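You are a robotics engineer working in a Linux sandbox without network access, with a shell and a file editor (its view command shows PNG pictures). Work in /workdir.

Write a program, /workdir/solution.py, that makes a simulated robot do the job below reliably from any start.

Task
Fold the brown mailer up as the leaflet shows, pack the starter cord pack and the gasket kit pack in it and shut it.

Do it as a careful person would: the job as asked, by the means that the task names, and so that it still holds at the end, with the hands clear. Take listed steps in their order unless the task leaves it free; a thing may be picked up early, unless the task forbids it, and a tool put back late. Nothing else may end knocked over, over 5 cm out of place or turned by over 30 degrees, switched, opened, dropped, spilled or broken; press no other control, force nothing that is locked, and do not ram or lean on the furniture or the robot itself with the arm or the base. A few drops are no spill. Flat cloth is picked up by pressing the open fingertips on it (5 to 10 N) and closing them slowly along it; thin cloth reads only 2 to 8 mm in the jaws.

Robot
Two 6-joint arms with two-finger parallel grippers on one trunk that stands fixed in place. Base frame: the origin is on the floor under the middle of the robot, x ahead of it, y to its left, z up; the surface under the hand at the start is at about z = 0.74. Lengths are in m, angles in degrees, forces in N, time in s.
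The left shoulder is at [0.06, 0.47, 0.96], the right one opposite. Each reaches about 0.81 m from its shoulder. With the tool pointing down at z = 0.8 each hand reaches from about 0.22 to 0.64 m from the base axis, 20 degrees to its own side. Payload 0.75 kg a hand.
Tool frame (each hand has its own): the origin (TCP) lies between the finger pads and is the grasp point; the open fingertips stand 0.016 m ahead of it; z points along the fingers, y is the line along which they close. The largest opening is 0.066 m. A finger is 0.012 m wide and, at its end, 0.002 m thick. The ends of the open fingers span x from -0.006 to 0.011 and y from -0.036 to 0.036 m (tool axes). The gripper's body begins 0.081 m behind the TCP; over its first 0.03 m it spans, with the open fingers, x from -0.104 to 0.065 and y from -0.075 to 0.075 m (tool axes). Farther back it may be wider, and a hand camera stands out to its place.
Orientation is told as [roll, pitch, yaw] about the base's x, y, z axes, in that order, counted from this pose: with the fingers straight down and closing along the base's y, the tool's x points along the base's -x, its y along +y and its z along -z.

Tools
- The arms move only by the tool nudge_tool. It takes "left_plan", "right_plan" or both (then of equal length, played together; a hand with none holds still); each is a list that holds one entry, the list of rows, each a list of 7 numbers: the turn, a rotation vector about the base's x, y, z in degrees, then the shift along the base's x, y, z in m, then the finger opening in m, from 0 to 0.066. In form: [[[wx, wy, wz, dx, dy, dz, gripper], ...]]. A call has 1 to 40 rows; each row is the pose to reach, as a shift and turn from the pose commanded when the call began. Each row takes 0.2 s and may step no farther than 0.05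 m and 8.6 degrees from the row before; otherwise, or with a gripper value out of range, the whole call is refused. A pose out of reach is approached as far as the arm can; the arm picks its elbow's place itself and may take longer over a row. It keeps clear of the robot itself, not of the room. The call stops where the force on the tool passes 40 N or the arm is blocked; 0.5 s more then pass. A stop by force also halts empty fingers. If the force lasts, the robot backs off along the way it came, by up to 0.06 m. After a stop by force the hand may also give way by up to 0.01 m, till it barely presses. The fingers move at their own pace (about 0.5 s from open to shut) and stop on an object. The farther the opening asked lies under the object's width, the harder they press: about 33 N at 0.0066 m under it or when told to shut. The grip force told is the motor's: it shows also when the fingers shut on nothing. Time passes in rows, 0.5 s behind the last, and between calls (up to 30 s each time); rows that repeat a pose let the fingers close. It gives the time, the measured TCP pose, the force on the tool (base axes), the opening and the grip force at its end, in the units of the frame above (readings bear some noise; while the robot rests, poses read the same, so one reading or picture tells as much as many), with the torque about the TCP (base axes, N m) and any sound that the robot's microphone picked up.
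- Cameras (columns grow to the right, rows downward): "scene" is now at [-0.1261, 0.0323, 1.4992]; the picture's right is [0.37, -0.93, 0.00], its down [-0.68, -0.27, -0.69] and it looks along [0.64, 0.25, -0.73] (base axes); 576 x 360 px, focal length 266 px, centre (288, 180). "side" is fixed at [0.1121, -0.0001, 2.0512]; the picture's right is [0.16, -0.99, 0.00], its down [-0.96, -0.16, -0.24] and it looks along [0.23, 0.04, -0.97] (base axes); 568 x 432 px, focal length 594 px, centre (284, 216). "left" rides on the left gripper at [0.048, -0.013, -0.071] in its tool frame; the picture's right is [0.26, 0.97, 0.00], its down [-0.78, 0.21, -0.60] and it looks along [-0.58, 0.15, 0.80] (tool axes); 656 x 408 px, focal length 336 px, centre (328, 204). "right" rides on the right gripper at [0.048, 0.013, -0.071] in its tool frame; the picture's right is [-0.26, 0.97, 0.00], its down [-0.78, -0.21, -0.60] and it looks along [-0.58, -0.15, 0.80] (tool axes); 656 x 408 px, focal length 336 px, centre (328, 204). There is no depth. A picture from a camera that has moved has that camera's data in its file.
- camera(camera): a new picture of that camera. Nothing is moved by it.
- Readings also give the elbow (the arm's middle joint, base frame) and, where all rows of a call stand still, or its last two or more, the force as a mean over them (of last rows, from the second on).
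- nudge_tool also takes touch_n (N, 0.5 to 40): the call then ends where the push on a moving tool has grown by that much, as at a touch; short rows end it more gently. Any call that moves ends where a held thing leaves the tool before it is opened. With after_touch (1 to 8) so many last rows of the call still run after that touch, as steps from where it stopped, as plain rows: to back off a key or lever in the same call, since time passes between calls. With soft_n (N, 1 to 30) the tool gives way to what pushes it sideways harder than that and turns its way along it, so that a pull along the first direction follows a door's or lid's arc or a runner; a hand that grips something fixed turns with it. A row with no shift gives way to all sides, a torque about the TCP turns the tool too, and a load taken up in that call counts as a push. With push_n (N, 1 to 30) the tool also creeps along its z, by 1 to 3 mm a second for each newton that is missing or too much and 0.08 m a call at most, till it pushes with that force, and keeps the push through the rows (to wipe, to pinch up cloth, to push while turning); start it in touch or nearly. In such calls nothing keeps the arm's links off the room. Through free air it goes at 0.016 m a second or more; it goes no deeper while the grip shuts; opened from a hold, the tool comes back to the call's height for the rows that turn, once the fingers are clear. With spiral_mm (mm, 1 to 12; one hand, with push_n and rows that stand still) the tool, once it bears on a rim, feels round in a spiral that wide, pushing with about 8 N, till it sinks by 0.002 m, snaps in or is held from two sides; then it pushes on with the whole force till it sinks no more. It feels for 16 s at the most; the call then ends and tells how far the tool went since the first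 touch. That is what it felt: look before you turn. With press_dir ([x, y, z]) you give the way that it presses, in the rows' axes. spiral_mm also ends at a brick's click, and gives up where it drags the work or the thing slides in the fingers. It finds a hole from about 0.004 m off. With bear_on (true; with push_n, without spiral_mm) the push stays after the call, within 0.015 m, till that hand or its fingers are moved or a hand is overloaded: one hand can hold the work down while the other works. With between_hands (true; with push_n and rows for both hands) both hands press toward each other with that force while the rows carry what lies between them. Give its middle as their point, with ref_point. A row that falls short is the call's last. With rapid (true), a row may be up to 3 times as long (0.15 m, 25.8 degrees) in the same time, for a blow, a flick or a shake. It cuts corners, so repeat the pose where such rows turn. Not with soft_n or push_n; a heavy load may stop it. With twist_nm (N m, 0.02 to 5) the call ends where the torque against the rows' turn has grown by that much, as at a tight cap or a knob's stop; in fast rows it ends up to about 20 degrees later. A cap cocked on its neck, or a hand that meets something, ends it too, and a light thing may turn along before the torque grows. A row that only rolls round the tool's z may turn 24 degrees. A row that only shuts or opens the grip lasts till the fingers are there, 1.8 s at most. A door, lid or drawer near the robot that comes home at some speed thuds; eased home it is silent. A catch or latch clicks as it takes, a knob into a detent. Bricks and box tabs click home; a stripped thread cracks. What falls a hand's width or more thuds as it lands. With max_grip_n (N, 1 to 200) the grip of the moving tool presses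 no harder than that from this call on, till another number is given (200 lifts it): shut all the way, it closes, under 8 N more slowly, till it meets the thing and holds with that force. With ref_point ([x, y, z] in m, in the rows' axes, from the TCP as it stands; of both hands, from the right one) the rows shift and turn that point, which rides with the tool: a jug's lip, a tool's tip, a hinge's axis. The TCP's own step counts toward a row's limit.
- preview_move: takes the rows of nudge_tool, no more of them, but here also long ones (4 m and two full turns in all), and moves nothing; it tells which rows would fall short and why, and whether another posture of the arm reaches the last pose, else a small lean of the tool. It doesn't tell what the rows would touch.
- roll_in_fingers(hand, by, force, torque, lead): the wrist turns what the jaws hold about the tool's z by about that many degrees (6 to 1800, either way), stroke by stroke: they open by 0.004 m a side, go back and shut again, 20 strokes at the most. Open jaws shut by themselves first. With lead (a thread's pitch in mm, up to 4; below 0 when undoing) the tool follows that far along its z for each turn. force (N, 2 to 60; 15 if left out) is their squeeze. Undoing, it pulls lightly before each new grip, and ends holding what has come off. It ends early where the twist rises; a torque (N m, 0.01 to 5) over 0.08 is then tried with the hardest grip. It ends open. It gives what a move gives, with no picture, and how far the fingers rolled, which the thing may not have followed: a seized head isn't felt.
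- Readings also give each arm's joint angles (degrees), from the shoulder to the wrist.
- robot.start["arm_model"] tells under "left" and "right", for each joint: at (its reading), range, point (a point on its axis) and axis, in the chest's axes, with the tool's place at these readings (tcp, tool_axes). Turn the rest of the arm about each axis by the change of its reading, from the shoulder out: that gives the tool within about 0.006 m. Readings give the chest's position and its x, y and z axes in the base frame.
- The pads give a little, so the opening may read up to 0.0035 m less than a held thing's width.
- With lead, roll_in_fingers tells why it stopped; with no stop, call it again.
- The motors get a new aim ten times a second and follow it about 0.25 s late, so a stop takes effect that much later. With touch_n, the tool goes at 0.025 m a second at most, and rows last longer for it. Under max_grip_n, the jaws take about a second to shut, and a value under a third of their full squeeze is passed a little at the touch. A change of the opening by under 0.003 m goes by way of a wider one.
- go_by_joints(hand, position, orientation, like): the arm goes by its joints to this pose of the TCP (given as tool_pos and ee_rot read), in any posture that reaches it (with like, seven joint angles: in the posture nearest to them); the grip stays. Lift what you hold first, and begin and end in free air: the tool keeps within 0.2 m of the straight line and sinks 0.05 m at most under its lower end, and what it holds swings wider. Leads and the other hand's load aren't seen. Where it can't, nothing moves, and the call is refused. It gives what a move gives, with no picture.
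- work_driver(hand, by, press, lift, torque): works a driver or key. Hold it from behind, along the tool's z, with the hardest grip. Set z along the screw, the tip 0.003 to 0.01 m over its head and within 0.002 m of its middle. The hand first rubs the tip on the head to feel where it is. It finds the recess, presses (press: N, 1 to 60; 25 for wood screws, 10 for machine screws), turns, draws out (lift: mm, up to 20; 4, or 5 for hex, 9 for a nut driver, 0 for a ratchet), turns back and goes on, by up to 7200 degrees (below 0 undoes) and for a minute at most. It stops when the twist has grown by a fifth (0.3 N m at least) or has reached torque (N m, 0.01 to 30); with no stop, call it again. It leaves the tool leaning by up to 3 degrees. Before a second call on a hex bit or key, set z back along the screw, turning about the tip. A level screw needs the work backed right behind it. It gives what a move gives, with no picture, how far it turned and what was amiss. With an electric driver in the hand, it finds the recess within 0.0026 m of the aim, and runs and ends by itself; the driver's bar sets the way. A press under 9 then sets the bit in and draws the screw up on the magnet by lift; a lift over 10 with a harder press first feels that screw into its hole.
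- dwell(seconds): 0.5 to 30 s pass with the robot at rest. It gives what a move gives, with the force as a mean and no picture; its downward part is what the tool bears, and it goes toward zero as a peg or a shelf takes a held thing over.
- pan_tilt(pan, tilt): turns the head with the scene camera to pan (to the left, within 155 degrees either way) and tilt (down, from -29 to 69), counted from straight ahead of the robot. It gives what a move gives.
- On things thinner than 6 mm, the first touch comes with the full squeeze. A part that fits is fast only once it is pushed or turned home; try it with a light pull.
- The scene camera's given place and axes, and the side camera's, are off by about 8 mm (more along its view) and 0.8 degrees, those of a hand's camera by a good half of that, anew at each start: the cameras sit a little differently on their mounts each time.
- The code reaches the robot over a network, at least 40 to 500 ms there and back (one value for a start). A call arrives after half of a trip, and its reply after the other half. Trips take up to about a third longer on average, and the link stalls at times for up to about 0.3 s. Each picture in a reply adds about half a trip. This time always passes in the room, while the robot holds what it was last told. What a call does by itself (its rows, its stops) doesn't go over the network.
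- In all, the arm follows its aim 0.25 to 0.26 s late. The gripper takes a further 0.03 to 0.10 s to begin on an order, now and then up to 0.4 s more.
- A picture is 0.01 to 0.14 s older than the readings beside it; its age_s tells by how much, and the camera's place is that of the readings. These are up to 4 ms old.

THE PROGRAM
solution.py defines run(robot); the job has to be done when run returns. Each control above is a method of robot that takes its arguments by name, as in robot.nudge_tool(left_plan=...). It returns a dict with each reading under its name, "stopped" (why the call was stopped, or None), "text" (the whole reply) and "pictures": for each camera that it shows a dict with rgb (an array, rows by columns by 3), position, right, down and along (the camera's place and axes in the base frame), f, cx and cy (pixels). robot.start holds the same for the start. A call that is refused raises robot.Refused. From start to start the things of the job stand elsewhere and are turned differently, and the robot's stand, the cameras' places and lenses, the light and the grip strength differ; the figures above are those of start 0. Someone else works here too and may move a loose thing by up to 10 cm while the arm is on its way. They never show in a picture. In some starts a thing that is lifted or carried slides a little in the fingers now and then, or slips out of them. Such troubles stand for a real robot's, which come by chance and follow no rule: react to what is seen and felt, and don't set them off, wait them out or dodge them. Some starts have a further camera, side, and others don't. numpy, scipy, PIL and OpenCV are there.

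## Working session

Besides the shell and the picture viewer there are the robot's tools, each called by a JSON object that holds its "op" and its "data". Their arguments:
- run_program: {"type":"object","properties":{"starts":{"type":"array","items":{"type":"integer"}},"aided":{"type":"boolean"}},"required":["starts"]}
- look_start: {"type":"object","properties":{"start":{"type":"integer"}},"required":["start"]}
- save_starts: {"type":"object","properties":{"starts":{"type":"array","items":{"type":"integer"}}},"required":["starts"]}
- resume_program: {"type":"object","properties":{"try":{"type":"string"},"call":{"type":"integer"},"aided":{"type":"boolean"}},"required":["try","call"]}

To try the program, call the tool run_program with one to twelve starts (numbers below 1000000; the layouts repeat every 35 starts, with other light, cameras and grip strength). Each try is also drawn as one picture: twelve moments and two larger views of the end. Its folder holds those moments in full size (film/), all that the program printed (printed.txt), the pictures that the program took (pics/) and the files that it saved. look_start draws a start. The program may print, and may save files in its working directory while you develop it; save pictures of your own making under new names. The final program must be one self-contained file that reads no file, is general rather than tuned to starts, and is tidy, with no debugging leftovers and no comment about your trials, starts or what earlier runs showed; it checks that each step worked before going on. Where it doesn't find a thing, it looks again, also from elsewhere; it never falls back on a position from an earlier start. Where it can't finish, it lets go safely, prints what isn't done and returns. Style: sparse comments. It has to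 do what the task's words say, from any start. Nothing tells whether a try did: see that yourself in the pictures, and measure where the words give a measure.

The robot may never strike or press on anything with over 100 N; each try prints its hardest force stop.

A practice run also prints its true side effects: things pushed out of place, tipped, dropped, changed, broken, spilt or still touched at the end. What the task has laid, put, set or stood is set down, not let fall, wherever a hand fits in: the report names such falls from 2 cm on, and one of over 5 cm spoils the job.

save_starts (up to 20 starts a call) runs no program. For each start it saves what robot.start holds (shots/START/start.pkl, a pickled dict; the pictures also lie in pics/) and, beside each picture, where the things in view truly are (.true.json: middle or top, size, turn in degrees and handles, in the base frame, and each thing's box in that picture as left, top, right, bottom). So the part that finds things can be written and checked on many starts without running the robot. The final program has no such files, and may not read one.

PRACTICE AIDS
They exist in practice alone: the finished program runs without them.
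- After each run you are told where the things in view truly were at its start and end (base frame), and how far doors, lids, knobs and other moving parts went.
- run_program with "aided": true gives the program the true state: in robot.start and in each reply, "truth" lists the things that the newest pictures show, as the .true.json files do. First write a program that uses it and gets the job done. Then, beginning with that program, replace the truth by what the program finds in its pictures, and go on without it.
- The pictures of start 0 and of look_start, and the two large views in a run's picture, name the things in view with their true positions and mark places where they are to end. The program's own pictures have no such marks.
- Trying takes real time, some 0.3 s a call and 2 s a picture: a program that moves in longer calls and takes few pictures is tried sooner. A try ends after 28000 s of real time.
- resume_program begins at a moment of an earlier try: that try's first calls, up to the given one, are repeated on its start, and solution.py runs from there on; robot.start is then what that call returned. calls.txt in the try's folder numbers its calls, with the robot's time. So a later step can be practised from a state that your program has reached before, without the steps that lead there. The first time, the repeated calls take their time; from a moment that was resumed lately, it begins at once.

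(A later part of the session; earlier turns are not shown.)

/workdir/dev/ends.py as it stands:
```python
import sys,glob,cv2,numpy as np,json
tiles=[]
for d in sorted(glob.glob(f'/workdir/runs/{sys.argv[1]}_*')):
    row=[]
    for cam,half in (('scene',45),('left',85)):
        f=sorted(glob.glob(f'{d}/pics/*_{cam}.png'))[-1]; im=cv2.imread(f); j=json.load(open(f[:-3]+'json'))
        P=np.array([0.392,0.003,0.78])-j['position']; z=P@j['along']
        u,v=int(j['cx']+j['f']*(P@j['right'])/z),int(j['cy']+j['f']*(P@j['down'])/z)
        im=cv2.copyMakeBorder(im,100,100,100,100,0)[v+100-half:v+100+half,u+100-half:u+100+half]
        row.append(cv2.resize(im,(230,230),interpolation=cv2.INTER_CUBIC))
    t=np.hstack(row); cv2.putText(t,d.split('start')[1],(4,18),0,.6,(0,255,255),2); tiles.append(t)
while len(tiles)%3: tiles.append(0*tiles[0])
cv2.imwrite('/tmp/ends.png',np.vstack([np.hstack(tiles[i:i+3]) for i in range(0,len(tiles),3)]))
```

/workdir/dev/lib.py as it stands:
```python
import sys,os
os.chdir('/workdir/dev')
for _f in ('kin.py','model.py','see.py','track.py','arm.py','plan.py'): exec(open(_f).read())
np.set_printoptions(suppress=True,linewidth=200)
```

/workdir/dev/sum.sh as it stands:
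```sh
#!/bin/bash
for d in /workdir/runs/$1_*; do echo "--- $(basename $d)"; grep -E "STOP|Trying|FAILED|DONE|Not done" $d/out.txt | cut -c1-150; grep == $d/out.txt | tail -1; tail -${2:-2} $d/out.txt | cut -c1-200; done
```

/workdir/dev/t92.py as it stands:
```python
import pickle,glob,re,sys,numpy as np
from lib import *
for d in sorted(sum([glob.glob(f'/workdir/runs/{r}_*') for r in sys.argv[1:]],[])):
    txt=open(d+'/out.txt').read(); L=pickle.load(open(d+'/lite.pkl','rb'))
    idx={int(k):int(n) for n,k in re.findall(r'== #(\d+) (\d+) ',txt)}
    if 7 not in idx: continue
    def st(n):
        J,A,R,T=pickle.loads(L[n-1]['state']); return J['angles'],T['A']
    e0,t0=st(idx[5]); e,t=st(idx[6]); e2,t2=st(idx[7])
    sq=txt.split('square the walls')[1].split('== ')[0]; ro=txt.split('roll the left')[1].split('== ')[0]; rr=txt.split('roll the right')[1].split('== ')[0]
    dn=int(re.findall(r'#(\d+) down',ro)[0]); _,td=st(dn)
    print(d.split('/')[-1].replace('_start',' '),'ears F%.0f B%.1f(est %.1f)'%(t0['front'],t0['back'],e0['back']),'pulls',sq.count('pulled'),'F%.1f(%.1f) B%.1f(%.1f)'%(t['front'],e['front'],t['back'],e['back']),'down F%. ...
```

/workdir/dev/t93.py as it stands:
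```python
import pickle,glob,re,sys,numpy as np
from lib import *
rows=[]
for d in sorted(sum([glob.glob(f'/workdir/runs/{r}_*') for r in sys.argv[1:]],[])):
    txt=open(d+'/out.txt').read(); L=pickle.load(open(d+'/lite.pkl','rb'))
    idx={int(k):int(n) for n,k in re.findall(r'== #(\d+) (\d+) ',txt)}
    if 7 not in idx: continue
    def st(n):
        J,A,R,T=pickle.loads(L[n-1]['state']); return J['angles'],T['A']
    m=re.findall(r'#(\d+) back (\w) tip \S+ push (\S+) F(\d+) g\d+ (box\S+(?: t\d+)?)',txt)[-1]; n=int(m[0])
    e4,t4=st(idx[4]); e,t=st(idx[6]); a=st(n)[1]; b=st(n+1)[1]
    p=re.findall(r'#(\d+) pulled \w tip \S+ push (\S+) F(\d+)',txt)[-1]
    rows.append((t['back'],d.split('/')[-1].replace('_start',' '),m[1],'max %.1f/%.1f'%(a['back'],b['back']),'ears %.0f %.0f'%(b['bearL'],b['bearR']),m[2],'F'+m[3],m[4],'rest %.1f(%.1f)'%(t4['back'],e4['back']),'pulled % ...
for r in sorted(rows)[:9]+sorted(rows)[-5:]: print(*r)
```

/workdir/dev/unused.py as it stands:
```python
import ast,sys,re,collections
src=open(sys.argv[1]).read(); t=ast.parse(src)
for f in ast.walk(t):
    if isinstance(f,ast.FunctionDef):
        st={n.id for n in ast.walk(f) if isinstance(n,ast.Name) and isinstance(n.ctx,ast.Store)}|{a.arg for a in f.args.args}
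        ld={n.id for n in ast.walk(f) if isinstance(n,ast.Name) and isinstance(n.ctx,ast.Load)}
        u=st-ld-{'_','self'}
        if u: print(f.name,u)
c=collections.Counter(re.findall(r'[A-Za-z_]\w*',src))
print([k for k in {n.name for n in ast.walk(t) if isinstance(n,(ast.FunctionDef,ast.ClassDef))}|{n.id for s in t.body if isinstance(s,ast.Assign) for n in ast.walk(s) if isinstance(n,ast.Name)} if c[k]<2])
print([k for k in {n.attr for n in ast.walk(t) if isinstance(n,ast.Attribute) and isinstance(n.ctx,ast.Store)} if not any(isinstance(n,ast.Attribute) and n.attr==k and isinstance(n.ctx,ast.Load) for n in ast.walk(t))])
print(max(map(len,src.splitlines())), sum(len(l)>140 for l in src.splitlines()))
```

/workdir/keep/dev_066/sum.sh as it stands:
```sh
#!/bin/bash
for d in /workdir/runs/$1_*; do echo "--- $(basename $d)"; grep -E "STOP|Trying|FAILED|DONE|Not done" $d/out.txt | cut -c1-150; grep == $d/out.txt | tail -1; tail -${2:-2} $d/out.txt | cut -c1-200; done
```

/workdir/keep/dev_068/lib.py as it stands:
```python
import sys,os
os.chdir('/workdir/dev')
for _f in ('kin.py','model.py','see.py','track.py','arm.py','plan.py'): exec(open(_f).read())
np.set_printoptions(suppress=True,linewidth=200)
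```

{"op": "run_program", "data": {"starts": [14008,14034,3506,3532,20005,3534], "aided": true}}

```text
start 14008: the program ran to its end; ended at 912 s after 432 calls; force stops 1, the hardest at 40 N; side effects: mailer is still touched; picture: runs/087_start14008/film.png
truly, at the start (base frame, m): brown mailer middle [0.357, 0.003, 0.741], turned -51.0 degrees; starter cord pack middle [0.529, 0.333, 0.749], turned -154.0 degrees; brown mailer inside top [0.36, 0.006, 0.743], turned -51.0 degrees; gasket kit pack middle [0.384, -0.287, 0.749], turned -1.0 degrees; brown mailer left back ear middle [0.353, 0.147, 0.741], turned to 0.0 degrees (shut 90.0, open 0.0); brown mailer left outer wall middle [0.279, 0.101, 0.741], turned to -0.0 degrees (shut 90.0, open 0.0); brown mailer left wall top middle [0.257, 0.128, 0.741], turned to 0.0 degrees (shut 90.0, open 0.0); brown mailer left inner wall middle [0.235, 0.155, 0.741], turned to 0.0 degrees (shut 90.0, open 0.0); brown mailer left lid wing middle [0.427, 0.195, 0.741], turned to 0.0 degrees (shut 90.0, open 0.0); brown mailer back wall middle [0.426, 0.058, 0.741], turned to -0.0 degrees (shut 90.0, open 0.0); brown mailer right front ear middle [0.361, -0.141, 0.741], turned to -0.0 degrees (shut 90.0, open 0.0); brown mailer left front ear middle [0.217, 0.039, 0.741], turned to -0.0 degrees (shut 90.0, open 0.0); brown mailer lid middle [0.493, 0.112, 0.741], turned to -0.0 degrees (shut 90.0, open 0.0); brown mailer front wall middle [0.288, -0.051, 0.741], turned to 0.0 degrees (shut 90.0, open 0.0); brown mailer right outer wall middle [0.435, -0.094, 0.741], turned to -0.0 degrees (shut 90.0, open 0.0); brown mailer right wall top middle [0.457, -0.121, 0.741], turned to 0.0 degrees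 (shut 90.0, open 0.0)
truly, at the end (base frame, m): brown mailer middle [0.392, -0.001, 0.741], turned -89.0 degrees; starter cord pack middle [0.488, 0.396, 0.749], turned 180.0 degrees; brown mailer inside top [0.396, -0.001, 0.743], turned -89.0 degrees; gasket kit pack middle [0.527, -0.301, 0.749], turned 0.0 degrees; brown mailer front wall middle [0.333, -0.002, 0.773], turned to 85.4 degrees (shut 90.0, open 0.0); brown mailer left inner wall middle [0.39, 0.086, 0.775], turned to 100.0 degrees (shut 90.0, open 0.0); brown mailer left front ear middle [0.356, 0.089, 0.774], turned to 89.5 degrees (shut 90.0, open 0.0); brown mailer left outer wall middle [0.39, 0.093, 0.773], turned to 89.6 degrees (shut 90.0, open 0.0); brown mailer left wall top middle [0.39, 0.09, 0.805], turned to 79.3 degrees (shut 90.0, open 0.0); brown mailer left back ear middle [0.425, 0.09, 0.774], turned to 89.5 degrees (shut 90.0, open 0.0); brown mailer back wall middle [0.452, 0.0, 0.773], turned to 83.7 degrees (shut 90.0, open 0.0); brown mailer right inner wall middle [0.393, -0.087, 0.775], turned to 100.4 degrees (shut 90.0, open 0.0); brown mailer right front ear middle [0.359, -0.091, 0.774], turned to 89.5 degrees (shut 90.0, open 0.0); brown mailer right outer wall middle [0.393, -0.094, 0.773], turned to 89.6 degrees (shut 90.0, open 0.0); brown mailer right wall top middle [0.393, -0.091, 0.805], turned to 78.8 degrees (shut 90.0, open 0.0); brown mailer right back ear middle [0.428, -0.09, 0.774], turned to 89.5 degrees (shut 90.0, open 0.0)
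truly, parts that move: brown mailer left back ear turns from 90 (shut) to 0 (open) degrees: 0 at the start, -20.5 to 157.5 on the way, 89.5 at the end; brown mailer left outer wall turns from 90 (shut) to 0 (open) degrees: -0 at the start, -0.1 to 90.4 on the way, 89.6 at the end; brown mailer left wall top turns from 90 (shut) to 0 (open) degrees: 0 at the start, 0 to 88.1 on the way, 79.3 at the end; brown mailer left inner wall turns from 90 (shut) to 0 (open) degrees: 0 at the start, 0 to 111.2 on the way, 100 at the end; brown mailer left lid wing turns from 90 (shut) to 0 (open) degrees: 0 at the start, 0 to 0.1 on the way, 0.1 at the end; brown mailer back wall turns from 90 (shut) to 0 (open) degrees: -0 at the start, -0 to 143.5 on the way, 83.7 at the end; brown mailer right front ear turns from 90 (shut) to 0 (open) degrees: -0 at the start, -24.9 to 151 on the way, 89.5 at the end; brown mailer left front ear turns from 90 (shut) to 0 (open) degrees: -0 at the start, -17.4 to 152.7 on the way, 89.5 at the end

start 14034: the program ran to its end; ended at 997 s after 433 calls; force stops 1, the hardest at 40 N; side effects: mailer is still touched; picture: runs/087_start14034/film.png
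truly, at the start (base frame, m): brown mailer middle [0.282, 0.045, 0.741], turned -113.0 degrees; starter cord pack middle [0.517, 0.321, 0.749], turned -3.0 degrees; brown mailer inside top [0.286, 0.044, 0.743], turned -113.0 degrees; gasket kit pack middle [0.509, -0.209, 0.749], turned 61.0 degrees; brown mailer left inner wall middle [0.357, 0.225, 0.741], turned to 0.0 degrees (shut 90.0, open 0.0); brown mailer left wall top middle [0.344, 0.193, 0.741], turned to 0.0 degrees (shut 90.0, open 0.0); brown mailer left outer wall middle [0.33, 0.161, 0.741], turned to -0.0 degrees (shut 90.0, open 0.0); brown mailer left back ear middle [0.406, 0.118, 0.741], turned to 0.0 degrees (shut 90.0, open 0.0); brown mailer left front ear middle [0.246, 0.185, 0.741], turned to -0.0 degrees (shut 90.0, open 0.0); brown mailer left lid wing middle [0.484, 0.075, 0.741], turned to 0.0 degrees (shut 90.0, open 0.0); brown mailer right back ear middle [0.318, -0.094, 0.741], turned to 0.0 degrees (shut 90.0, open 0.0); brown mailer back wall middle [0.364, 0.012, 0.741], turned to -0.0 degrees (shut 90.0, open 0.0); brown mailer right outer wall middle [0.234, -0.07, 0.741], turned to -0.0 degrees (shut 90.0, open 0.0); brown mailer right wall top middle [0.221, -0.102, 0.741], turned to 0.0 degrees (shut 90.0, open 0.0); brown mailer front wall middle [0.201, 0.079, 0.741], turned to 0.0 degrees (shut 90.0, open 0.0); brown mailer right inner wall middle [0.207, -0.134, 0.741], turned to 0.0 degrees (shut 90.0, open 0.0)
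truly, at the end (base frame, m): brown mailer middle [0.397, 0.0, 0.741], turned -90.0 degrees; starter cord pack middle [0.492, 0.399, 0.749], turned -1.0 degrees; brown mailer inside top [0.401, 0.0, 0.743], turned -90.0 degrees; gasket kit pack middle [0.534, -0.296, 0.749], turned 180.0 degrees; brown mailer front wall middle [0.338, 0.0, 0.773], turned to 86.0 degrees (shut 90.0, open 0.0); brown mailer left inner wall middle [0.396, 0.087, 0.775], turned to 98.7 degrees (shut 90.0, open 0.0); brown mailer left front ear middle [0.363, 0.09, 0.773], turned to 89.5 degrees (shut 90.0, open 0.0); brown mailer left outer wall middle [0.396, 0.094, 0.773], turned to 89.6 degrees (shut 90.0, open 0.0); brown mailer left wall top middle [0.396, 0.09, 0.805], turned to 80.5 degrees (shut 90.0, open 0.0); brown mailer left back ear middle [0.431, 0.09, 0.774], turned to 89.5 degrees (shut 90.0, open 0.0); brown mailer back wall middle [0.456, 0.0, 0.773], turned to 85.1 degrees (shut 90.0, open 0.0); brown mailer right inner wall middle [0.397, -0.086, 0.775], turned to 99.3 degrees (shut 90.0, open 0.0); brown mailer right front ear middle [0.363, -0.09, 0.773], turned to 89.5 degrees (shut 90.0, open 0.0); brown mailer right outer wall middle [0.397, -0.093, 0.773], turned to 89.6 degrees (shut 90.0, open 0.0); brown mailer right wall top middle [0.397, -0.09, 0.805], turned to 80.0 degrees (shut 90.0, open 0.0); brown mailer right back ear middle [0.431, -0.09, 0.774], turned to 89.5 degrees (shut 90.0, open 0.0)
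truly, parts that move: brown mailer left inner wall turns from 90 (shut) to 0 (open) degrees: 0 at the start, -0.3 to 106.9 on the way, 98.7 at the end; brown mailer left wall top turns from 90 (shut) to 0 (open) degrees: 0 at the start, -1 to 97.2 on the way, 80.5 at the end; brown mailer left outer wall turns from 90 (shut) to 0 (open) degrees: -0 at the start, -0 to 89.8 on the way, 89.6 at the end; brown mailer left back ear turns from 90 (shut) to 0 (open) degrees: 0 at the start, -20.8 to 153.9 on the way, 89.5 at the end; brown mailer left front ear turns from 90 (shut) to 0 (open) degrees: -0 at the start, -25.1 to 151.7 on the way, 89.5 at the end; brown mailer left lid wing turns from 90 (shut) to 0 (open) degrees: 0 at the start, 0 to 1.4 on the way, 0.8 at the end; brown mailer right back ear turns from 90 (shut) to 0 (open) degrees: 0 at the start, -23.3 to 153.9 on the way, 89.5 at the end; brown mailer back wall turns from 90 (shut) to 0 (open) degrees: -0 at the start, -0 to 145.3 on the way, 85.1 at the end

start 3506: the program ran to its end; ended at 965 s after 454 calls; force stops 0; side effects: mailer is still touched; picture: runs/087_start3506/film.png
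truly, at the start (base frame, m): brown mailer middle [0.307, -0.008, 0.741], turned -72.0 degrees; starter cord pack middle [0.44, 0.312, 0.749], turned 151.0 degrees; brown mailer inside top [0.311, -0.007, 0.743], turned -72.0 degrees; gasket kit pack middle [0.507, -0.186, 0.749], turned -82.0 degrees; brown mailer left back ear middle [0.354, 0.128, 0.741], turned to 0.0 degrees (shut 90.0, open 0.0); brown mailer left lid wing middle [0.441, 0.146, 0.741], turned to 0.0 degrees (shut 90.0, open 0.0); brown mailer left wall top middle [0.258, 0.144, 0.741], turned to 0.0 degrees (shut 90.0, open 0.0); brown mailer left inner wall middle [0.247, 0.176, 0.741], turned to 0.0 degrees (shut 90.0, open 0.0); brown mailer left outer wall middle [0.269, 0.111, 0.741], turned to -0.0 degrees (shut 90.0, open 0.0); brown mailer right front ear middle [0.26, -0.144, 0.741], turned to -0.0 degrees (shut 90.0, open 0.0); brown mailer front wall middle [0.224, -0.035, 0.741], turned to 0.0 degrees (shut 90.0, open 0.0); brown mailer right outer wall middle [0.346, -0.127, 0.741], turned to -0.0 degrees (shut 90.0, open 0.0); brown mailer back wall middle [0.391, 0.019, 0.741], turned to -0.0 degrees (shut 90.0, open 0.0); brown mailer lid middle [0.473, 0.046, 0.741], turned to -0.0 degrees (shut 90.0, open 0.0); brown mailer right wall top middle [0.357, -0.16, 0.741], turned to 0.0 degrees (shut 90.0, open 0.0); brown mailer right inner wall middle [0.367, -0.193, 0.741], turned to 0.0 degrees (shut 90.0, open 0.0)
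truly, at the end (base frame, m): brown mailer middle [0.381, 0.006, 0.741], turned -89.0 degrees; starter cord pack middle [0.44, 0.401, 0.749], turned 0.0 degrees; brown mailer inside top [0.385, 0.006, 0.743], turned -89.0 degrees; gasket kit pack middle [0.513, -0.295, 0.749], turned 0.0 degrees; brown mailer front wall middle [0.322, 0.004, 0.773], turned to 85.4 degrees (shut 90.0, open 0.0); brown mailer left inner wall middle [0.378, 0.092, 0.775], turned to 98.7 degrees (shut 90.0, open 0.0); brown mailer left front ear middle [0.344, 0.095, 0.774], turned to 89.5 degrees (shut 90.0, open 0.0); brown mailer left outer wall middle [0.378, 0.099, 0.773], turned to 89.6 degrees (shut 90.0, open 0.0); brown mailer left wall top middle [0.378, 0.096, 0.805], turned to 80.5 degrees (shut 90.0, open 0.0); brown mailer left back ear middle [0.413, 0.097, 0.774], turned to 89.5 degrees (shut 90.0, open 0.0); brown mailer back wall middle [0.44, 0.007, 0.773], turned to 84.9 degrees (shut 90.0, open 0.0); brown mailer right inner wall middle [0.383, -0.081, 0.775], turned to 99.4 degrees (shut 90.0, open 0.0); brown mailer right front ear middle [0.349, -0.085, 0.774], turned to 89.5 degrees (shut 90.0, open 0.0); brown mailer right outer wall middle [0.383, -0.088, 0.773], turned to 89.6 degrees (shut 90.0, open 0.0); brown mailer right wall top middle [0.383, -0.085, 0.805], turned to 79.8 degrees (shut 90.0, open 0.0); brown mailer right back ear middle [0.417, -0.084, 0.774], turned to 89.5 degrees (shut 90.0, open 0.0)
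truly, parts that move: brown mailer left back ear turns from 90 (shut) to 0 (open) degrees: 0 at the start, -20.4 to 153.2 on the way, 89.5 at the end; brown mailer left lid wing turns from 90 (shut) to 0 (open) degrees: 0 at the start, 0 to 0.4 on the way, 0.3 at the end; brown mailer left wall top turns from 90 (shut) to 0 (open) degrees: 0 at the start, 0 to 93.9 on the way, 80.5 at the end; brown mailer left inner wall turns from 90 (shut) to 0 (open) degrees: 0 at the start, -0.1 to 108.3 on the way, 98.7 at the end; brown mailer left outer wall turns from 90 (shut) to 0 (open) degrees: -0 at the start, -0 to 90.2 on the way, 89.6 at the end; brown mailer right front ear turns from 90 (shut) to 0 (open) degrees: -0 at the start, -25.1 to 152.1 on the way, 89.5 at the end; brown mailer front wall turns from 90 (shut) to 0 (open) degrees: 0 at the start, 0 to 143.9 on the way, 85.4 at the end; brown mailer right outer wall turns from 90 (shut) to 0 (open) degrees: -0 at the start, -0 to 89.9 on the way, 89.6 at the end

start 3532: the program ran to its end; ended at 885 s after 432 calls; force stops 0; side effects: mailer is still touched; picture: runs/087_start3532/film.png
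truly, at the start (base frame, m): brown mailer middle [0.381, -0.068, 0.741], turned -107.0 degrees; starter cord pack middle [0.585, 0.338, 0.749], turned -153.0 degrees; brown mailer inside top [0.385, -0.069, 0.743], turned -107.0 degrees; gasket kit pack middle [0.435, -0.305, 0.749], turned 108.0 degrees; brown mailer right back ear middle [0.431, -0.203, 0.741], turned to 0.0 degrees (shut 90.0, open 0.0); brown mailer left front ear middle [0.331, 0.067, 0.741], turned to -0.0 degrees (shut 90.0, open 0.0); brown mailer right inner wall middle [0.325, -0.254, 0.741], turned to 0.0 degrees (shut 90.0, open 0.0); brown mailer right wall top middle [0.335, -0.221, 0.741], turned to 0.0 degrees (shut 90.0, open 0.0); brown mailer left wall top middle [0.427, 0.085, 0.741], turned to 0.0 degrees (shut 90.0, open 0.0); brown mailer left outer wall middle [0.417, 0.052, 0.741], turned to -0.0 degrees (shut 90.0, open 0.0); brown mailer right outer wall middle [0.345, -0.187, 0.741], turned to -0.0 degrees (shut 90.0, open 0.0); brown mailer right lid wing middle [0.518, -0.219, 0.741], turned to 0.0 degrees (shut 90.0, open 0.0); brown mailer left inner wall middle [0.437, 0.118, 0.741], turned to 0.0 degrees (shut 90.0, open 0.0); brown mailer front wall middle [0.297, -0.042, 0.741], turned to 0.0 degrees (shut 90.0, open 0.0); brown mailer left back ear middle [0.497, 0.017, 0.741], turned to 0.0 degrees (shut 90.0, open 0.0); brown mailer back wall middle [0.465, -0.093, 0.741], turned to -0.0 degrees (shut 90.0, open 0.0)
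truly, at the end (base frame, m): brown mailer middle [0.393, 0.002, 0.741], turned -91.0 degrees; starter cord pack middle [0.486, 0.399, 0.749], turned 180.0 degrees; brown mailer inside top [0.397, 0.002, 0.743], turned -91.0 degrees; gasket kit pack middle [0.527, -0.309, 0.749], turned 180.0 degrees; brown mailer front wall middle [0.334, 0.003, 0.773], turned to 85.1 degrees (shut 90.0, open 0.0); brown mailer left inner wall middle [0.394, 0.088, 0.775], turned to 98.0 degrees (shut 90.0, open 0.0); brown mailer left front ear middle [0.36, 0.093, 0.774], turned to 89.5 degrees (shut 90.0, open 0.0); brown mailer left outer wall middle [0.394, 0.096, 0.773], turned to 89.6 degrees (shut 90.0, open 0.0); brown mailer left wall top middle [0.394, 0.092, 0.805], turned to 81.3 degrees (shut 90.0, open 0.0); brown mailer left back ear middle [0.428, 0.092, 0.774], turned to 89.5 degrees (shut 90.0, open 0.0); brown mailer back wall middle [0.452, 0.001, 0.773], turned to 84.9 degrees (shut 90.0, open 0.0); brown mailer right inner wall middle [0.392, -0.084, 0.775], turned to 99.2 degrees (shut 90.0, open 0.0); brown mailer right front ear middle [0.358, -0.088, 0.774], turned to 89.5 degrees (shut 90.0, open 0.0); brown mailer right outer wall middle [0.392, -0.091, 0.773], turned to 89.6 degrees (shut 90.0, open 0.0); brown mailer right wall top middle [0.392, -0.088, 0.805], turned to 80.0 degrees (shut 90.0, open 0.0); brown mailer right back ear middle [0.426, -0.089, 0.774], turned to 89.5 degrees (shut 90.0, open 0.0)
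truly, parts that move: brown mailer right back ear turns from 90 (shut) to 0 (open) degrees: 0 at the start, -21.2 to 154.7 on the way, 89.5 at the end; brown mailer left front ear turns from 90 (shut) to 0 (open) degrees: -0 at the start, -23.9 to 153 on the way, 89.5 at the end; brown mailer right inner wall turns from 90 (shut) to 0 (open) degrees: 0 at the start, -0.1 to 108.5 on the way, 99.2 at the end; brown mailer right wall top turns from 90 (shut) to 0 (open) degrees: 0 at the start, -0.2 to 93.6 on the way, 80 at the end; brown mailer left wall top turns from 90 (shut) to 0 (open) degrees: 0 at the start, 0 to 93.4 on the way, 81.3 at the end; brown mailer left outer wall turns from 90 (shut) to 0 (open) degrees: -0 at the start, -0 to 90.4 on the way, 89.6 at the end; brown mailer right outer wall turns from 90 (shut) to 0 (open) degrees: -0 at the start, -0 to 90.4 on the way, 89.6 at the end; brown mailer right lid wing turns from 90 (shut) to 0 (open) degrees: 0 at the start, 0 to 0.2 on the way, 0.2 at the end

start 20005: the program ran to its end; ended at 926 s after 408 calls; force stops 1, the hardest at 40 N; side effects: mailer is still touched; picture: runs/087_start20005/film.png
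truly, at the start (base frame, m): brown mailer middle [0.335, 0.236, 0.741], turned -112.0 degrees; starter cord pack middle [0.507, 0.419, 0.749], turned -91.0 degrees; brown mailer inside top [0.338, 0.234, 0.743], turned -112.0 degrees; gasket kit pack middle [0.328, -0.175, 0.749], turned 166.0 degrees; brown mailer right inner wall middle [0.263, 0.056, 0.741], turned to 0.0 degrees (shut 90.0, open 0.0); brown mailer right wall top middle [0.275, 0.087, 0.741], turned to 0.0 degrees (shut 90.0, open 0.0); brown mailer right outer wall middle [0.288, 0.12, 0.741], turned to -0.0 degrees (shut 90.0, open 0.0); brown mailer right back ear middle [0.372, 0.097, 0.741], turned to 0.0 degrees (shut 90.0, open 0.0); brown mailer right front ear middle [0.212, 0.161, 0.741], turned to -0.0 degrees (shut 90.0, open 0.0); brown mailer left front ear middle [0.297, 0.375, 0.741], turned to -0.0 degrees (shut 90.0, open 0.0); brown mailer right lid wing middle [0.458, 0.073, 0.741], turned to 0.0 degrees (shut 90.0, open 0.0); brown mailer left outer wall middle [0.381, 0.352, 0.741], turned to -0.0 degrees (shut 90.0, open 0.0); brown mailer left wall top middle [0.394, 0.384, 0.741], turned to 0.0 degrees (shut 90.0, open 0.0); brown mailer left inner wall middle [0.406, 0.416, 0.741], turned to 0.0 degrees (shut 90.0, open 0.0); brown mailer front wall middle [0.253, 0.268, 0.741], turned to 0.0 degrees (shut 90.0, open 0.0); brown mailer back wall middle [0.416, 0.203, 0.741], turned to -0.0 degrees (shut 90.0, open 0.0)
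truly, at the end (base frame, m): brown mailer middle [0.386, 0.0, 0.741], turned -88.0 degrees; starter cord pack middle [0.507, 0.419, 0.749], turned -91.0 degrees; brown mailer inside top [0.39, 0.001, 0.743], turned -88.0 degrees; gasket kit pack middle [0.524, -0.294, 0.749], turned -179.0 degrees; brown mailer front wall middle [0.327, -0.002, 0.773], turned to 86.3 degrees (shut 90.0, open 0.0); brown mailer left inner wall middle [0.382, 0.087, 0.775], turned to 98.6 degrees (shut 90.0, open 0.0); brown mailer left front ear middle [0.349, 0.089, 0.773], turned to 89.5 degrees (shut 90.0, open 0.0); brown mailer left outer wall middle [0.382, 0.094, 0.773], turned to 89.6 degrees (shut 90.0, open 0.0); brown mailer left wall top middle [0.382, 0.091, 0.805], turned to 80.6 degrees (shut 90.0, open 0.0); brown mailer left back ear middle [0.416, 0.092, 0.773], turned to 89.5 degrees (shut 90.0, open 0.0); brown mailer back wall middle [0.444, 0.003, 0.773], turned to 86.3 degrees (shut 90.0, open 0.0); brown mailer right inner wall middle [0.389, -0.086, 0.775], turned to 99.3 degrees (shut 90.0, open 0.0); brown mailer right front ear middle [0.356, -0.091, 0.773], turned to 89.5 degrees (shut 90.0, open 0.0); brown mailer right outer wall middle [0.39, -0.093, 0.773], turned to 89.6 degrees (shut 90.0, open 0.0); brown mailer right wall top middle [0.389, -0.09, 0.805], turned to 79.9 degrees (shut 90.0, open 0.0); brown mailer right back ear middle [0.423, -0.088, 0.773], turned to 89.5 degrees (shut 90.0, open 0.0)
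truly, parts that move: brown mailer right inner wall turns from 90 (shut) to 0 (open) degrees: 0 at the start, -0.1 to 112.1 on the way, 99.3 at the end; brown mailer right wall top turns from 90 (shut) to 0 (open) degrees: 0 at the start, -0.2 to 96.5 on the way, 79.9 at the end; brown mailer right outer wall turns from 90 (shut) to 0 (open) degrees: -0 at the start, -0 to 90.3 on the way, 89.6 at the end; brown mailer right back ear turns from 90 (shut) to 0 (open) degrees: 0 at the start, -28.6 to 153.8 on the way, 89.5 at the end; brown mailer right front ear turns from 90 (shut) to 0 (open) degrees: -0 at the start, -20.8 to 152.5 on the way, 89.5 at the end; brown mailer left front ear turns from 90 (shut) to 0 (open) degrees: -0 at the start, -26.4 to 152.3 on the way, 89.5 at the end; brown mailer right lid wing turns from 90 (shut) to 0 (open) degrees: 0 at the start, 0 to 0.2 on the way, 0.1 at the end; brown mailer left outer wall turns from 90 (shut) to 0 (open) degrees: -0 at the start, -0.1 to 90.3 on the way, 89.6 at the end

start 3534: the program ran to its end; ended at 931 s after 409 calls; force stops 0; side effects: mailer is still touched; picture: runs/087_start3534/film.png
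truly, at the start (base frame, m): brown mailer middle [0.282, 0.046, 0.741], turned -113.0 degrees; starter cord pack middle [0.517, 0.321, 0.749], turned -3.0 degrees; brown mailer inside top [0.286, 0.044, 0.743], turned -113.0 degrees; gasket kit pack middle [0.509, -0.209, 0.749], turned 61.0 degrees; brown mailer left inner wall middle [0.357, 0.225, 0.741], turned to 0.0 degrees (shut 90.0, open 0.0); brown mailer left wall top middle [0.344, 0.193, 0.741], turned to 0.0 degrees (shut 90.0, open 0.0); brown mailer left outer wall middle [0.33, 0.161, 0.741], turned to -0.0 degrees (shut 90.0, open 0.0); brown mailer left back ear middle [0.406, 0.118, 0.741], turned to 0.0 degrees (shut 90.0, open 0.0); brown mailer left front ear middle [0.246, 0.185, 0.741], turned to -0.0 degrees (shut 90.0, open 0.0); brown mailer right back ear middle [0.318, -0.094, 0.741], turned to 0.0 degrees (shut 90.0, open 0.0); brown mailer right outer wall middle [0.234, -0.07, 0.741], turned to -0.0 degrees (shut 90.0, open 0.0); brown mailer right wall top middle [0.221, -0.102, 0.741], turned to 0.0 degrees (shut 90.0, open 0.0); brown mailer right inner wall middle [0.208, -0.134, 0.741], turned to 0.0 degrees (shut 90.0, open 0.0); brown mailer back wall middle [0.364, 0.012, 0.741], turned to -0.0 degrees (shut 90.0, open 0.0); brown mailer right lid wing middle [0.403, -0.119, 0.741], turned to 0.0 degrees (shut 90.0, open 0.0); brown mailer right front ear middle [0.158, -0.027, 0.741], turned to -0.0 degrees (shut 90.0, open 0.0)
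truly, at the end (base frame, m): brown mailer middle [0.401, 0.0, 0.741], turned -90.0 degrees; starter cord pack middle [0.494, 0.401, 0.749], turned 0.0 degrees; brown mailer inside top [0.405, 0.0, 0.743], turned -90.0 degrees; gasket kit pack middle [0.529, -0.299, 0.749], turned 180.0 degrees; brown mailer front wall middle [0.343, 0.0, 0.773], turned to 86.6 degrees (shut 90.0, open 0.0); brown mailer left inner wall middle [0.401, 0.087, 0.775], turned to 99.1 degrees (shut 90.0, open 0.0); brown mailer left front ear middle [0.367, 0.09, 0.773], turned to 89.5 degrees (shut 90.0, open 0.0); brown mailer left outer wall middle [0.401, 0.094, 0.773], turned to 89.6 degrees (shut 90.0, open 0.0); brown mailer left wall top middle [0.401, 0.09, 0.805], turned to 80.1 degrees (shut 90.0, open 0.0); brown mailer left back ear middle [0.434, 0.091, 0.773], turned to 89.5 degrees (shut 90.0, open 0.0); brown mailer back wall middle [0.46, 0.001, 0.773], turned to 86.6 degrees (shut 90.0, open 0.0); brown mailer right inner wall middle [0.402, -0.086, 0.775], turned to 98.7 degrees (shut 90.0, open 0.0); brown mailer right front ear middle [0.369, -0.09, 0.773], turned to 89.5 degrees (shut 90.0, open 0.0); brown mailer right outer wall middle [0.402, -0.093, 0.773], turned to 89.6 degrees (shut 90.0, open 0.0); brown mailer right wall top middle [0.402, -0.09, 0.805], turned to 80.6 degrees (shut 90.0, open 0.0); brown mailer right back ear middle [0.435, -0.09, 0.773], turned to 89.5 degrees (shut 90.0, open 0.0)
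truly, parts that move: brown mailer left inner wall turns from 90 (shut) to 0 (open) degrees: 0 at the start, -0.1 to 112.6 on the way, 99.1 at the end; brown mailer left wall top turns from 90 (shut) to 0 (open) degrees: 0 at the start, -0.1 to 97.8 on the way, 80.1 at the end; brown mailer left outer wall turns from 90 (shut) to 0 (open) degrees: -0 at the start, -0 to 90.1 on the way, 89.6 at the end; brown mailer left back ear turns from 90 (shut) to 0 (open) degrees: 0 at the start, -27.8 to 155.1 on the way, 89.5 at the end; brown mailer left front ear turns from 90 (shut) to 0 (open) degrees: -0 at the start, -26.5 to 153 on the way, 89.5 at the end; brown mailer right back ear turns from 90 (shut) to 0 (open) degrees: 0 at the start, -28.8 to 152.9 on the way, 89.5 at the end; brown mailer right outer wall turns from 90 (shut) to 0 (open) degrees: -0 at the start, -0 to 90.4 on the way, 89.6 at the end; brown mailer right wall top turns from 90 (shut) to 0 (open) degrees: 0 at the start, 0 to 97.8 on the way, 80.6 at the end
```

```bash
cd /workdir/dev && ./sum.sh 087 1 | head -120; python3 t92.py 087 | head -40; python3 t93.py 087 | head -40
```

```text
--- 087_start14008
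#347 STOP stopped in row 2 (right hand): the force on the tool passed its limit at 40 N (the readings are from after the
#406 STOP stopped in row 20 (right hand): the held thing left the tool; the commanded pose is now the measured one
DONE 911.8
== #363 7 roll the right side t=757
DONE 911.8
--- 087_start14034
Trying again: the fingers missed the pack
#359 STOP stopped in row 19 (right hand): the force on the tool passed its limit at 40 N (the readings are from after th
#414 STOP stopped in row 18 (right hand): the held thing left the tool; the commanded pose is now the measured one
DONE 995.6
== #370 7 roll the right side t=863
DONE 995.6
--- 087_start20005
#341 STOP stopped in row 20 (right hand): the force on the tool passed its limit at 40 N (the readings are from after th
#396 STOP stopped in row 20 (right hand): the held thing left the tool; the commanded pose is now the measured one
DONE 925.5
== #353 7 roll the right side t=803
DONE 925.5
--- 087_start3506
Trying again: the side stayed flat
DONE 963.9
== #354 7 roll the right side t=760
DONE 963.9
--- 087_start3532
#364 STOP stopped in row 17 (left hand): the held thing left the tool; the commanded pose is now the measured one
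#419 STOP stopped in row 20 (right hand): the held thing left the tool; the commanded pose is now the measured one
DONE 884.8
== #376 7 roll the right side t=770
DONE 884.8
--- 087_start3534
#397 STOP stopped in row 19 (right hand): the held thing left the tool; the commanded pose is now the measured one
DONE 929.9
== #354 7 roll the right side t=807
DONE 929.9
087 14008 ears F79 B74.3(est 75.0) pulls 2 F86.1(86.9) B84.1(84.4) down F86 B84 sq 2 after F86 B83.5 Rsq 3
087 14034 ears F76 B76.5(est 77.4) pulls 2 F86.3(86.8) B85.8(86.6) down F86 B86 sq 1 after F86 B84.8 Rsq 1
087 20005 ears F78 B78.8(est 78.9) pulls 2 F87.0(87.7) B88.1(88.4) down F87 B87 sq 1 after F86 B86.3 Rsq 1
087 3506 ears F78 B75.3(est 76.2) pulls 2 F85.8(86.2) B85.0(86.1) down F86 B85 sq 1 after F86 B85.0 Rsq 1
087 3532 ears F77 B75.4(est 76.1) pulls 2 F85.5(85.8) B85.0(85.9) down F85 B85 sq 1 after F85 B84.9 Rsq 1
087 3534 ears F79 B78.6(est 78.9) pulls 2 F87.2(88.1) B88.2(88.5) down F87 B87 sq 1 after F87 B86.7 Rsq 1
84.1 087 14008 l max 140.1/143.5 ears -20 -16 (-0,-2,-3) F9 box(12,-35,-25) t1 rest 83.6(84.1) pulled 92.4 (2,-2,-3) F5
85.0 087 3506 l max 142.7/144.3 ears -20 -18 (-1,-4,-4) F9 box(14,-39,-28) t1 rest 84.6(85.7) pulled 92.4 (0,-0,-1) F7
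85.0 087 3532 r max 142.6/144.4 ears -18 -21 (-1,4,-4) F9 box(18,41,35) t1 rest 84.4(85.4) pulled 92.4 (1,-1,-2) F7
85.8 087 14034 r max 143.2/145.3 ears -21 -23 (0,4,-5) F9 box(14,36,27) t1 rest 85.3(85.9) pulled 92.4 (2,-2,-3) F8
88.1 087 20005 r max 145.3/148.1 ears -28 -29 (-0,6,-7) F10 box(26,47,23) t2 rest 87.6(88.2) pulled 92.4 (0,-1,-1) F8
88.2 087 3534 r max 145.4/148.1 ears -28 -29 (1,7,-9) F10 box(29,47,24) t2 rest 87.6(88.1) pulled 92.4 (1,-2,-3) F7
85.0 087 3506 l max 142.7/144.3 ears -20 -18 (-1,-4,-4) F9 box(14,-39,-28) t1 rest 84.6(85.7) pulled 92.4 (0,-0,-1) F7
85.0 087 3532 r max 142.6/144.4 ears -18 -21 (-1,4,-4) F9 box(18,41,35) t1 rest 84.4(85.4) pulled 92.4 (1,-1,-2) F7
85.8 087 14034 r max 143.2/145.3 ears -21 -23 (0,4,-5) F9 box(14,36,27) t1 rest 85.3(85.9) pulled 92.4 (2,-2,-3) F8
88.1 087 20005 r max 145.3/148.1 ears -28 -29 (-0,6,-7) F10 box(26,47,23) t2 rest 87.6(88.2) pulled 92.4 (0,-1,-1) F8
88.2 087 3534 r max 145.4/148.1 ears -28 -29 (1,7,-9) F10 box(29,47,24) t2 rest 87.6(88.1) pulled 92.4 (1,-2,-3) F7
```

```bash
cd /workdir/dev && diff -r ../keep/dev_086 . | grep -v "^Only in" | head -60; wc -l *.py | tail -1; wc -l ../keep/final_086.py; cat sum.sh
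```

```text
diff -r ../keep/dev_086/job.py ./job.py
7a8
> OVERFOLD = {1: 158, -1: 152}
276c277
<             bend = np.interp(t, [0, 30, 60, 90, 120, 150], [steep, 38, 22, 0, -18, -27]) if bend is None else bend
---
>             bend = np.interp(t, [0, 30, 60, 90, 120, 160], [steep, 38, 22, 0, -18, -30]) if bend is None else bend
311c312
<         self.go(s, [handle(at(t), t) for t in [first, *np.arange(152, first, -8)[::-1]]], step=0.01, turn=6)
---
>         self.go(s, [handle(at(t), t) for t in [first, *np.arange(OVERFOLD[e], first, -8)[::-1]]], step=0.01, turn=6)
314c315
<         self.go(s, [handle(at(180), t) for t in np.linspace(152, 108, 6)[1:]], step=0.01, turn=6)
---
>         self.go(s, [handle(at(180), t) for t in np.linspace(OVERFOLD[e], 108, 6)[1:]], step=0.01, turn=6)
  7647 total
1658 ../keep/final_086.py
#!/bin/bash
for d in /workdir/runs/$1_*; do echo "--- $(basename $d)"; grep -E "STOP|Trying|FAILED|DONE|Not done" $d/out.txt | cut -c1-150; grep == $d/out.txt | tail -1; tail -${2:-2} $d/out.txt | cut -c1-200; done
```

```bash
cd /workdir/runs; for s in 14008 14034 20005; do echo "--- $s"; grep -nE "^==|STOP" 087_start$s/out.txt | cut -c1-170; done; grep -n -B12 -A6 "#347 STOP" 087_start14008/out.txt | cut -c1-220
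```

```text
--- 14008
2:== #0 0 find the mailer t=0
6:== #70 1 find the packs t=126
11:== #78 2 raise the front wall t=139
34:== #168 3 raise the back wall t=294
45:== #203 4 fold the ears in t=375
66:== #294 5 square the walls t=611
75:== #316 6 roll the left side t=647
87:#347 STOP stopped in row 2 (right hand): the force on the tool passed its limit at 40 N (the readings are from after the
93:== #363 7 roll the right side t=757
106:#406 STOP stopped in row 20 (right hand): the held thing left the tool; the commanded pose is now the measured one
--- 14034
2:== #0 0 find the mailer t=0
6:== #67 1 find the packs t=139
11:== #75 2 raise the front wall t=153
40:== #180 3 raise the back wall t=357
51:== #216 4 fold the ears in t=449
72:== #307 5 square the walls t=712
81:== #329 6 roll the left side t=756
92:#359 STOP stopped in row 19 (right hand): the force on the tool passed its limit at 40 N (the readings are from after th
99:== #370 7 roll the right side t=863
112:#414 STOP stopped in row 18 (right hand): the held thing left the tool; the commanded pose is now the measured one
--- 20005
2:== #0 0 find the mailer t=0
6:== #64 1 find the packs t=126
11:== #72 2 raise the front wall t=140
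31:== #162 3 raise the back wall t=324
43:== #198 4 fold the ears in t=411
66:== #289 5 square the walls t=664
77:== #311 6 roll the left side t=702
88:#341 STOP stopped in row 20 (right hand): the force on the tool passed its limit at 40 N (the readings are from after th
95:== #353 7 roll the right side t=803
108:#396 STOP stopped in row 20 (right hand): the held thing left the tool; the commanded pose is now the measured one
75-== #316 6 roll the left side t=647
76-#319 pushed l tip (-1,223,-0) push (0,-7,-4) F16 g66 box(-1,-1,-1) innerL=1 
77-#320 lifted l tip (-2,196,48) push (-1,-1,1) F7 g66 box(0,-1,-1) innerL=31 outerL=8 topL=14 
78-#324 OBS side:<lambda> (390,-1,-1) 0.84 outerL=-1 topL=1 innerL=12 
79-#327 through l tip (-10,65,110) push (-0,-2,-1) F12 g0 box(0,1,-0) bearL=90 innerL=24 outerL=90 topL=11 
80-#328 through l tip (-13,191,90) push (-1,1,2) F12 g0 box(0,1,-0) innerL=14 outerL=43 topL=3 
81-#333 OBS review:side (391,-2,-0) 0.87 outerL=43 topL=2 innerL=15 
82-#336 through l tip (-12,78,71) push (3,-5,-12) F11 g0 box(-1,1,-0) bearL=93 innerL=28 outerL=87 topL=58 
83-#337 through l tip (-15,158,74) push (1,-0,1) F12 g0 box(-1,1,-0) innerL=14 outerL=47 topL=28 
84-#342 OBS review:side (391,-2,-1) 0.85 outerL=47 topL=26 innerL=19 
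85-#345 through l tip (-11,53,99) push (1,-2,-2) F11 g66 box(-1,1,-0) innerL=16 outerL=90 topL=37 
86-#346 down l tip (-2,99,23) push (2,-6,-13) F37 g26 box(1,-1,-0) bearL=89 innerL=76 topL=88 
87:#347 STOP stopped in row 2 (right hand): the force on the tool passed its limit at 40 N (the readings are from after the
88-#349 squeezed l tip (-1,90,25) push (-0,0,0) F7 g8 box(4,-5,1) innerL=111 topL=69 
89-#355 pushed l tip (-8,93,17) push (1,-2,-6) F11 g9 box(1,-2,3) innerL=100 topL=80 
90-#356 squeezed l tip (-10,93,17) push (-0,0,0) F10 g8 box(-0,-1,3)  clickclick
91-#358 off l tip (-33,109,89) push (-1,1,4) F13 g34 box(-0,-1,3)  
92-#363 OBS review:until (391,-3,3) 0.86 outerL=89 topL=79 innerL=100 
93-== #363 7 roll the right side t=757
```

```bash
cd /workdir/dev; sed -n 255,345p job.py
```

```text
        def T(s, f, z, force=0):
            return self.arms[s].pressing(touch(s, spots[s], f, z), -force * UP)

        choices = [(10, 85), (10, 135), (10, 200), (40, 135), (40, 205), (85, 85), (85, 125), (140, 75), (180, 110), (-30, 205)]
        spots = {s: max(choices, key=partial(margin, s)) for s in NAME}
        self.rest(1, -1)
        for s in NAME:
            self.fly(s, T(s, start, 50), 0)
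        self.confirm()
        self.both(lambda s: T(s, start, 15))
        self.both(lambda s: [T(s, start, 3), T(s, start, 3, 5)], step=0.005)
        self.both(lambda s: [T(s, start + (end - start) * t, 3, 5) for t in np.linspace(0, 1, 7)[1:]], step=0.01, turn=5)
        self.both(lambda s: [T(s, end, 3), T(s, end, 60)])
        self.B = flat(*goal)

    def wall(self, e, s, start, goal):
        """Raises the back (e = 1) or front wall by the ear on side s, while taking the mailer from the start to the goal."""
        wall, ear, arm = WALL[e], ear_of(e, s), self.arms[s]

        def handle(B, t, bend=None):
            R = tool([-e * sin(38), -s * cos(38), 0], [0, 0, e * s])
            bend = np.interp(t, [0, 30, 60, 90, 120, 160], [steep, 38, 22, 0, -18, -30]) if bend is None else bend
            return B @ fold({wall: t, ear: bend})[ear] @ pose(np.array([96 * e, 129 * s, 0]) / 1000, R)

        def under(y, z):
            return tip_at(self.point(88 * e, y * s, z), H[:3, :3], OPEN, -e * s)

        def at(t):
            return flat(*(start + (goal - start) * np.clip((t - first - 20) / max(120 - first, 20), 0, 1)))

        first = self.angles[wall] if self.angles[wall] > 15 else 0
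        # a flatter ear leaves the wrist more room to roll
        steep = next((b for b in (50, 47) if abs(arm.joints_for(handle(self.B, 0, b))[5]) < 166), 44)
        if first:
            H = handle(self.B, first, max(self.angles[ear], np.interp(first, [15, 60], [35, -10])))
            self.fly(s, back_off(H, 0.06), 0.05)
            self.confirm()
            self.go(s, H, step=0.015)
        else:
            if -s not in self.holding:
                self.hold(-s, self.point(30 * e, -35 * s, 3), leaning(self.way(0.2 + 0.1 * e, s), 20 + 5 * e, self.way(-1, 0)))
                self.observe()
            if self.angles[ear] < 14:
                self.lift(s, self.point(82 * e, 141.5 * s, 0), self.way(0, -s), 0.0515, self.way(-1, 0), 7)
                self.angles[ear] = 23
                self.observe(ear)
                if self.angles[ear] < 8:
                    raise Failed("the ear stayed flat")
            H = handle(self.B, 0)
            self.fly(s, under(170, 50), OPEN)
            self.go(s, [under(155, 7), under(132, 6), shift(H, e * s * H[:3, 1] * 0.031)], step=0.01)
        self.go(s, [H], [0], step=0.006, hold=3)
        self.st(s, "gripped")
        if arm.gap < 0.001:
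            raise Failed("the fingers missed the ear")
        self.rest(-s)
        self.go(s, [handle(at(t), t) for t in [first, *np.arange(OVERFOLD[e], first, -8)[::-1]]], step=0.01, turn=6)
        self.st(s, wall)
        self.rig.wait(10)
        self.go(s, [handle(at(180), t) for t in np.linspace(OVERFOLD[e], 108, 6)[1:]], step=0.01, turn=6)
        self.st(s, "return")
        H = handle(at(180), 108)
        self.go(s, H, 0.04, hold=2)
        self.go(s, back_off(H, 0.06))
        self.st(s, "off")
        self.B = at(180)
        self.angles.update({wall: 86, ear: 0, ear_of(e, -s): -9})

    def slide(self, s, goal):
        """Slides the mailer to the goal by its front wall."""
        grip = fold(self.angles)["front"] @ pose(np.array([-108, 35 * s, 0]) / 1000, tool([1, 0, 0], [0, 0, s]))
        self.rest(-s)
        self.fly(s, back_off(self.B @ grip, 0.05), 0.04)
        self.confirm()
        self.go(s, self.B @ grip, step=0.015)
        self.go(s, self.B @ grip, 0, hold=3)
        self.st(s, "gripped")
        self.B = flat(*goal)
        self.go(s, self.B @ grip, step=0.012, turn=5)
        self.go(s, self.B @ grip, 0.03, hold=2)
        self.go(s, back_off(self.B @ grip, 0.05))
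        self.st(s, "slid")

    def hold_inside(self, s):
        if s not in self.holding:
            self.rest(-s)
            self.hold(s, self.point(-15, 25 * s, 3), leaning(self.way(0, -s), 24, self.way(1, 0)))
            self.observe()

    def ear(self, e, s):
```

```bash
cd /workdir/dev && python3 final.py && python3 unused.py ../solution.py; OMP_NUM_THREADS=1 timeout 500 python3 mock.py 2>&1 | tail -5; cp ../solution.py ../keep/final_088.py; rm -rf ../keep/dev_088; mkdir ../keep/dev_088; cp kin.py model.py see.py track.py arm.py plan.py job.py main.py dev.py final.py ../keep/dev_088/ 2>/dev/null; md5sum ../solution.py; diff ../keep/final_086.py ../solution.py; python3 ends.py 086
```

```text
['run']
[]
164 13
The mailer is folded, packed and shut.
mock 673 calls 1037 s sim, 105 s real
d378dd86709d2bfd47bda59cf6d0c402  ../solution.py
856a857
> OVERFOLD = {1: 158, -1: 152}
1120c1121
<             bend = np.interp(t, [0, 30, 60, 90, 120, 150], [steep, 38, 22, 0, -18, -27]) if bend is None else bend
---
>             bend = np.interp(t, [0, 30, 60, 90, 120, 160], [steep, 38, 22, 0, -18, -30]) if bend is None else bend
1154c1155
<         self.go(s, [handle(at(t), t) for t in [first, *np.arange(152, first, -8)[::-1]]], step=0.01, turn=6)
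---
>         self.go(s, [handle(at(t), t) for t in [first, *np.arange(OVERFOLD[e], first, -8)[::-1]]], step=0.01, turn=6)
1156c1157
<         self.go(s, [handle(at(180), t) for t in np.linspace(152, 108, 6)[1:]], step=0.01, turn=6)
---
>         self.go(s, [handle(at(180), t) for t in np.linspace(OVERFOLD[e], 108, 6)[1:]], step=0.01, turn=6)
```

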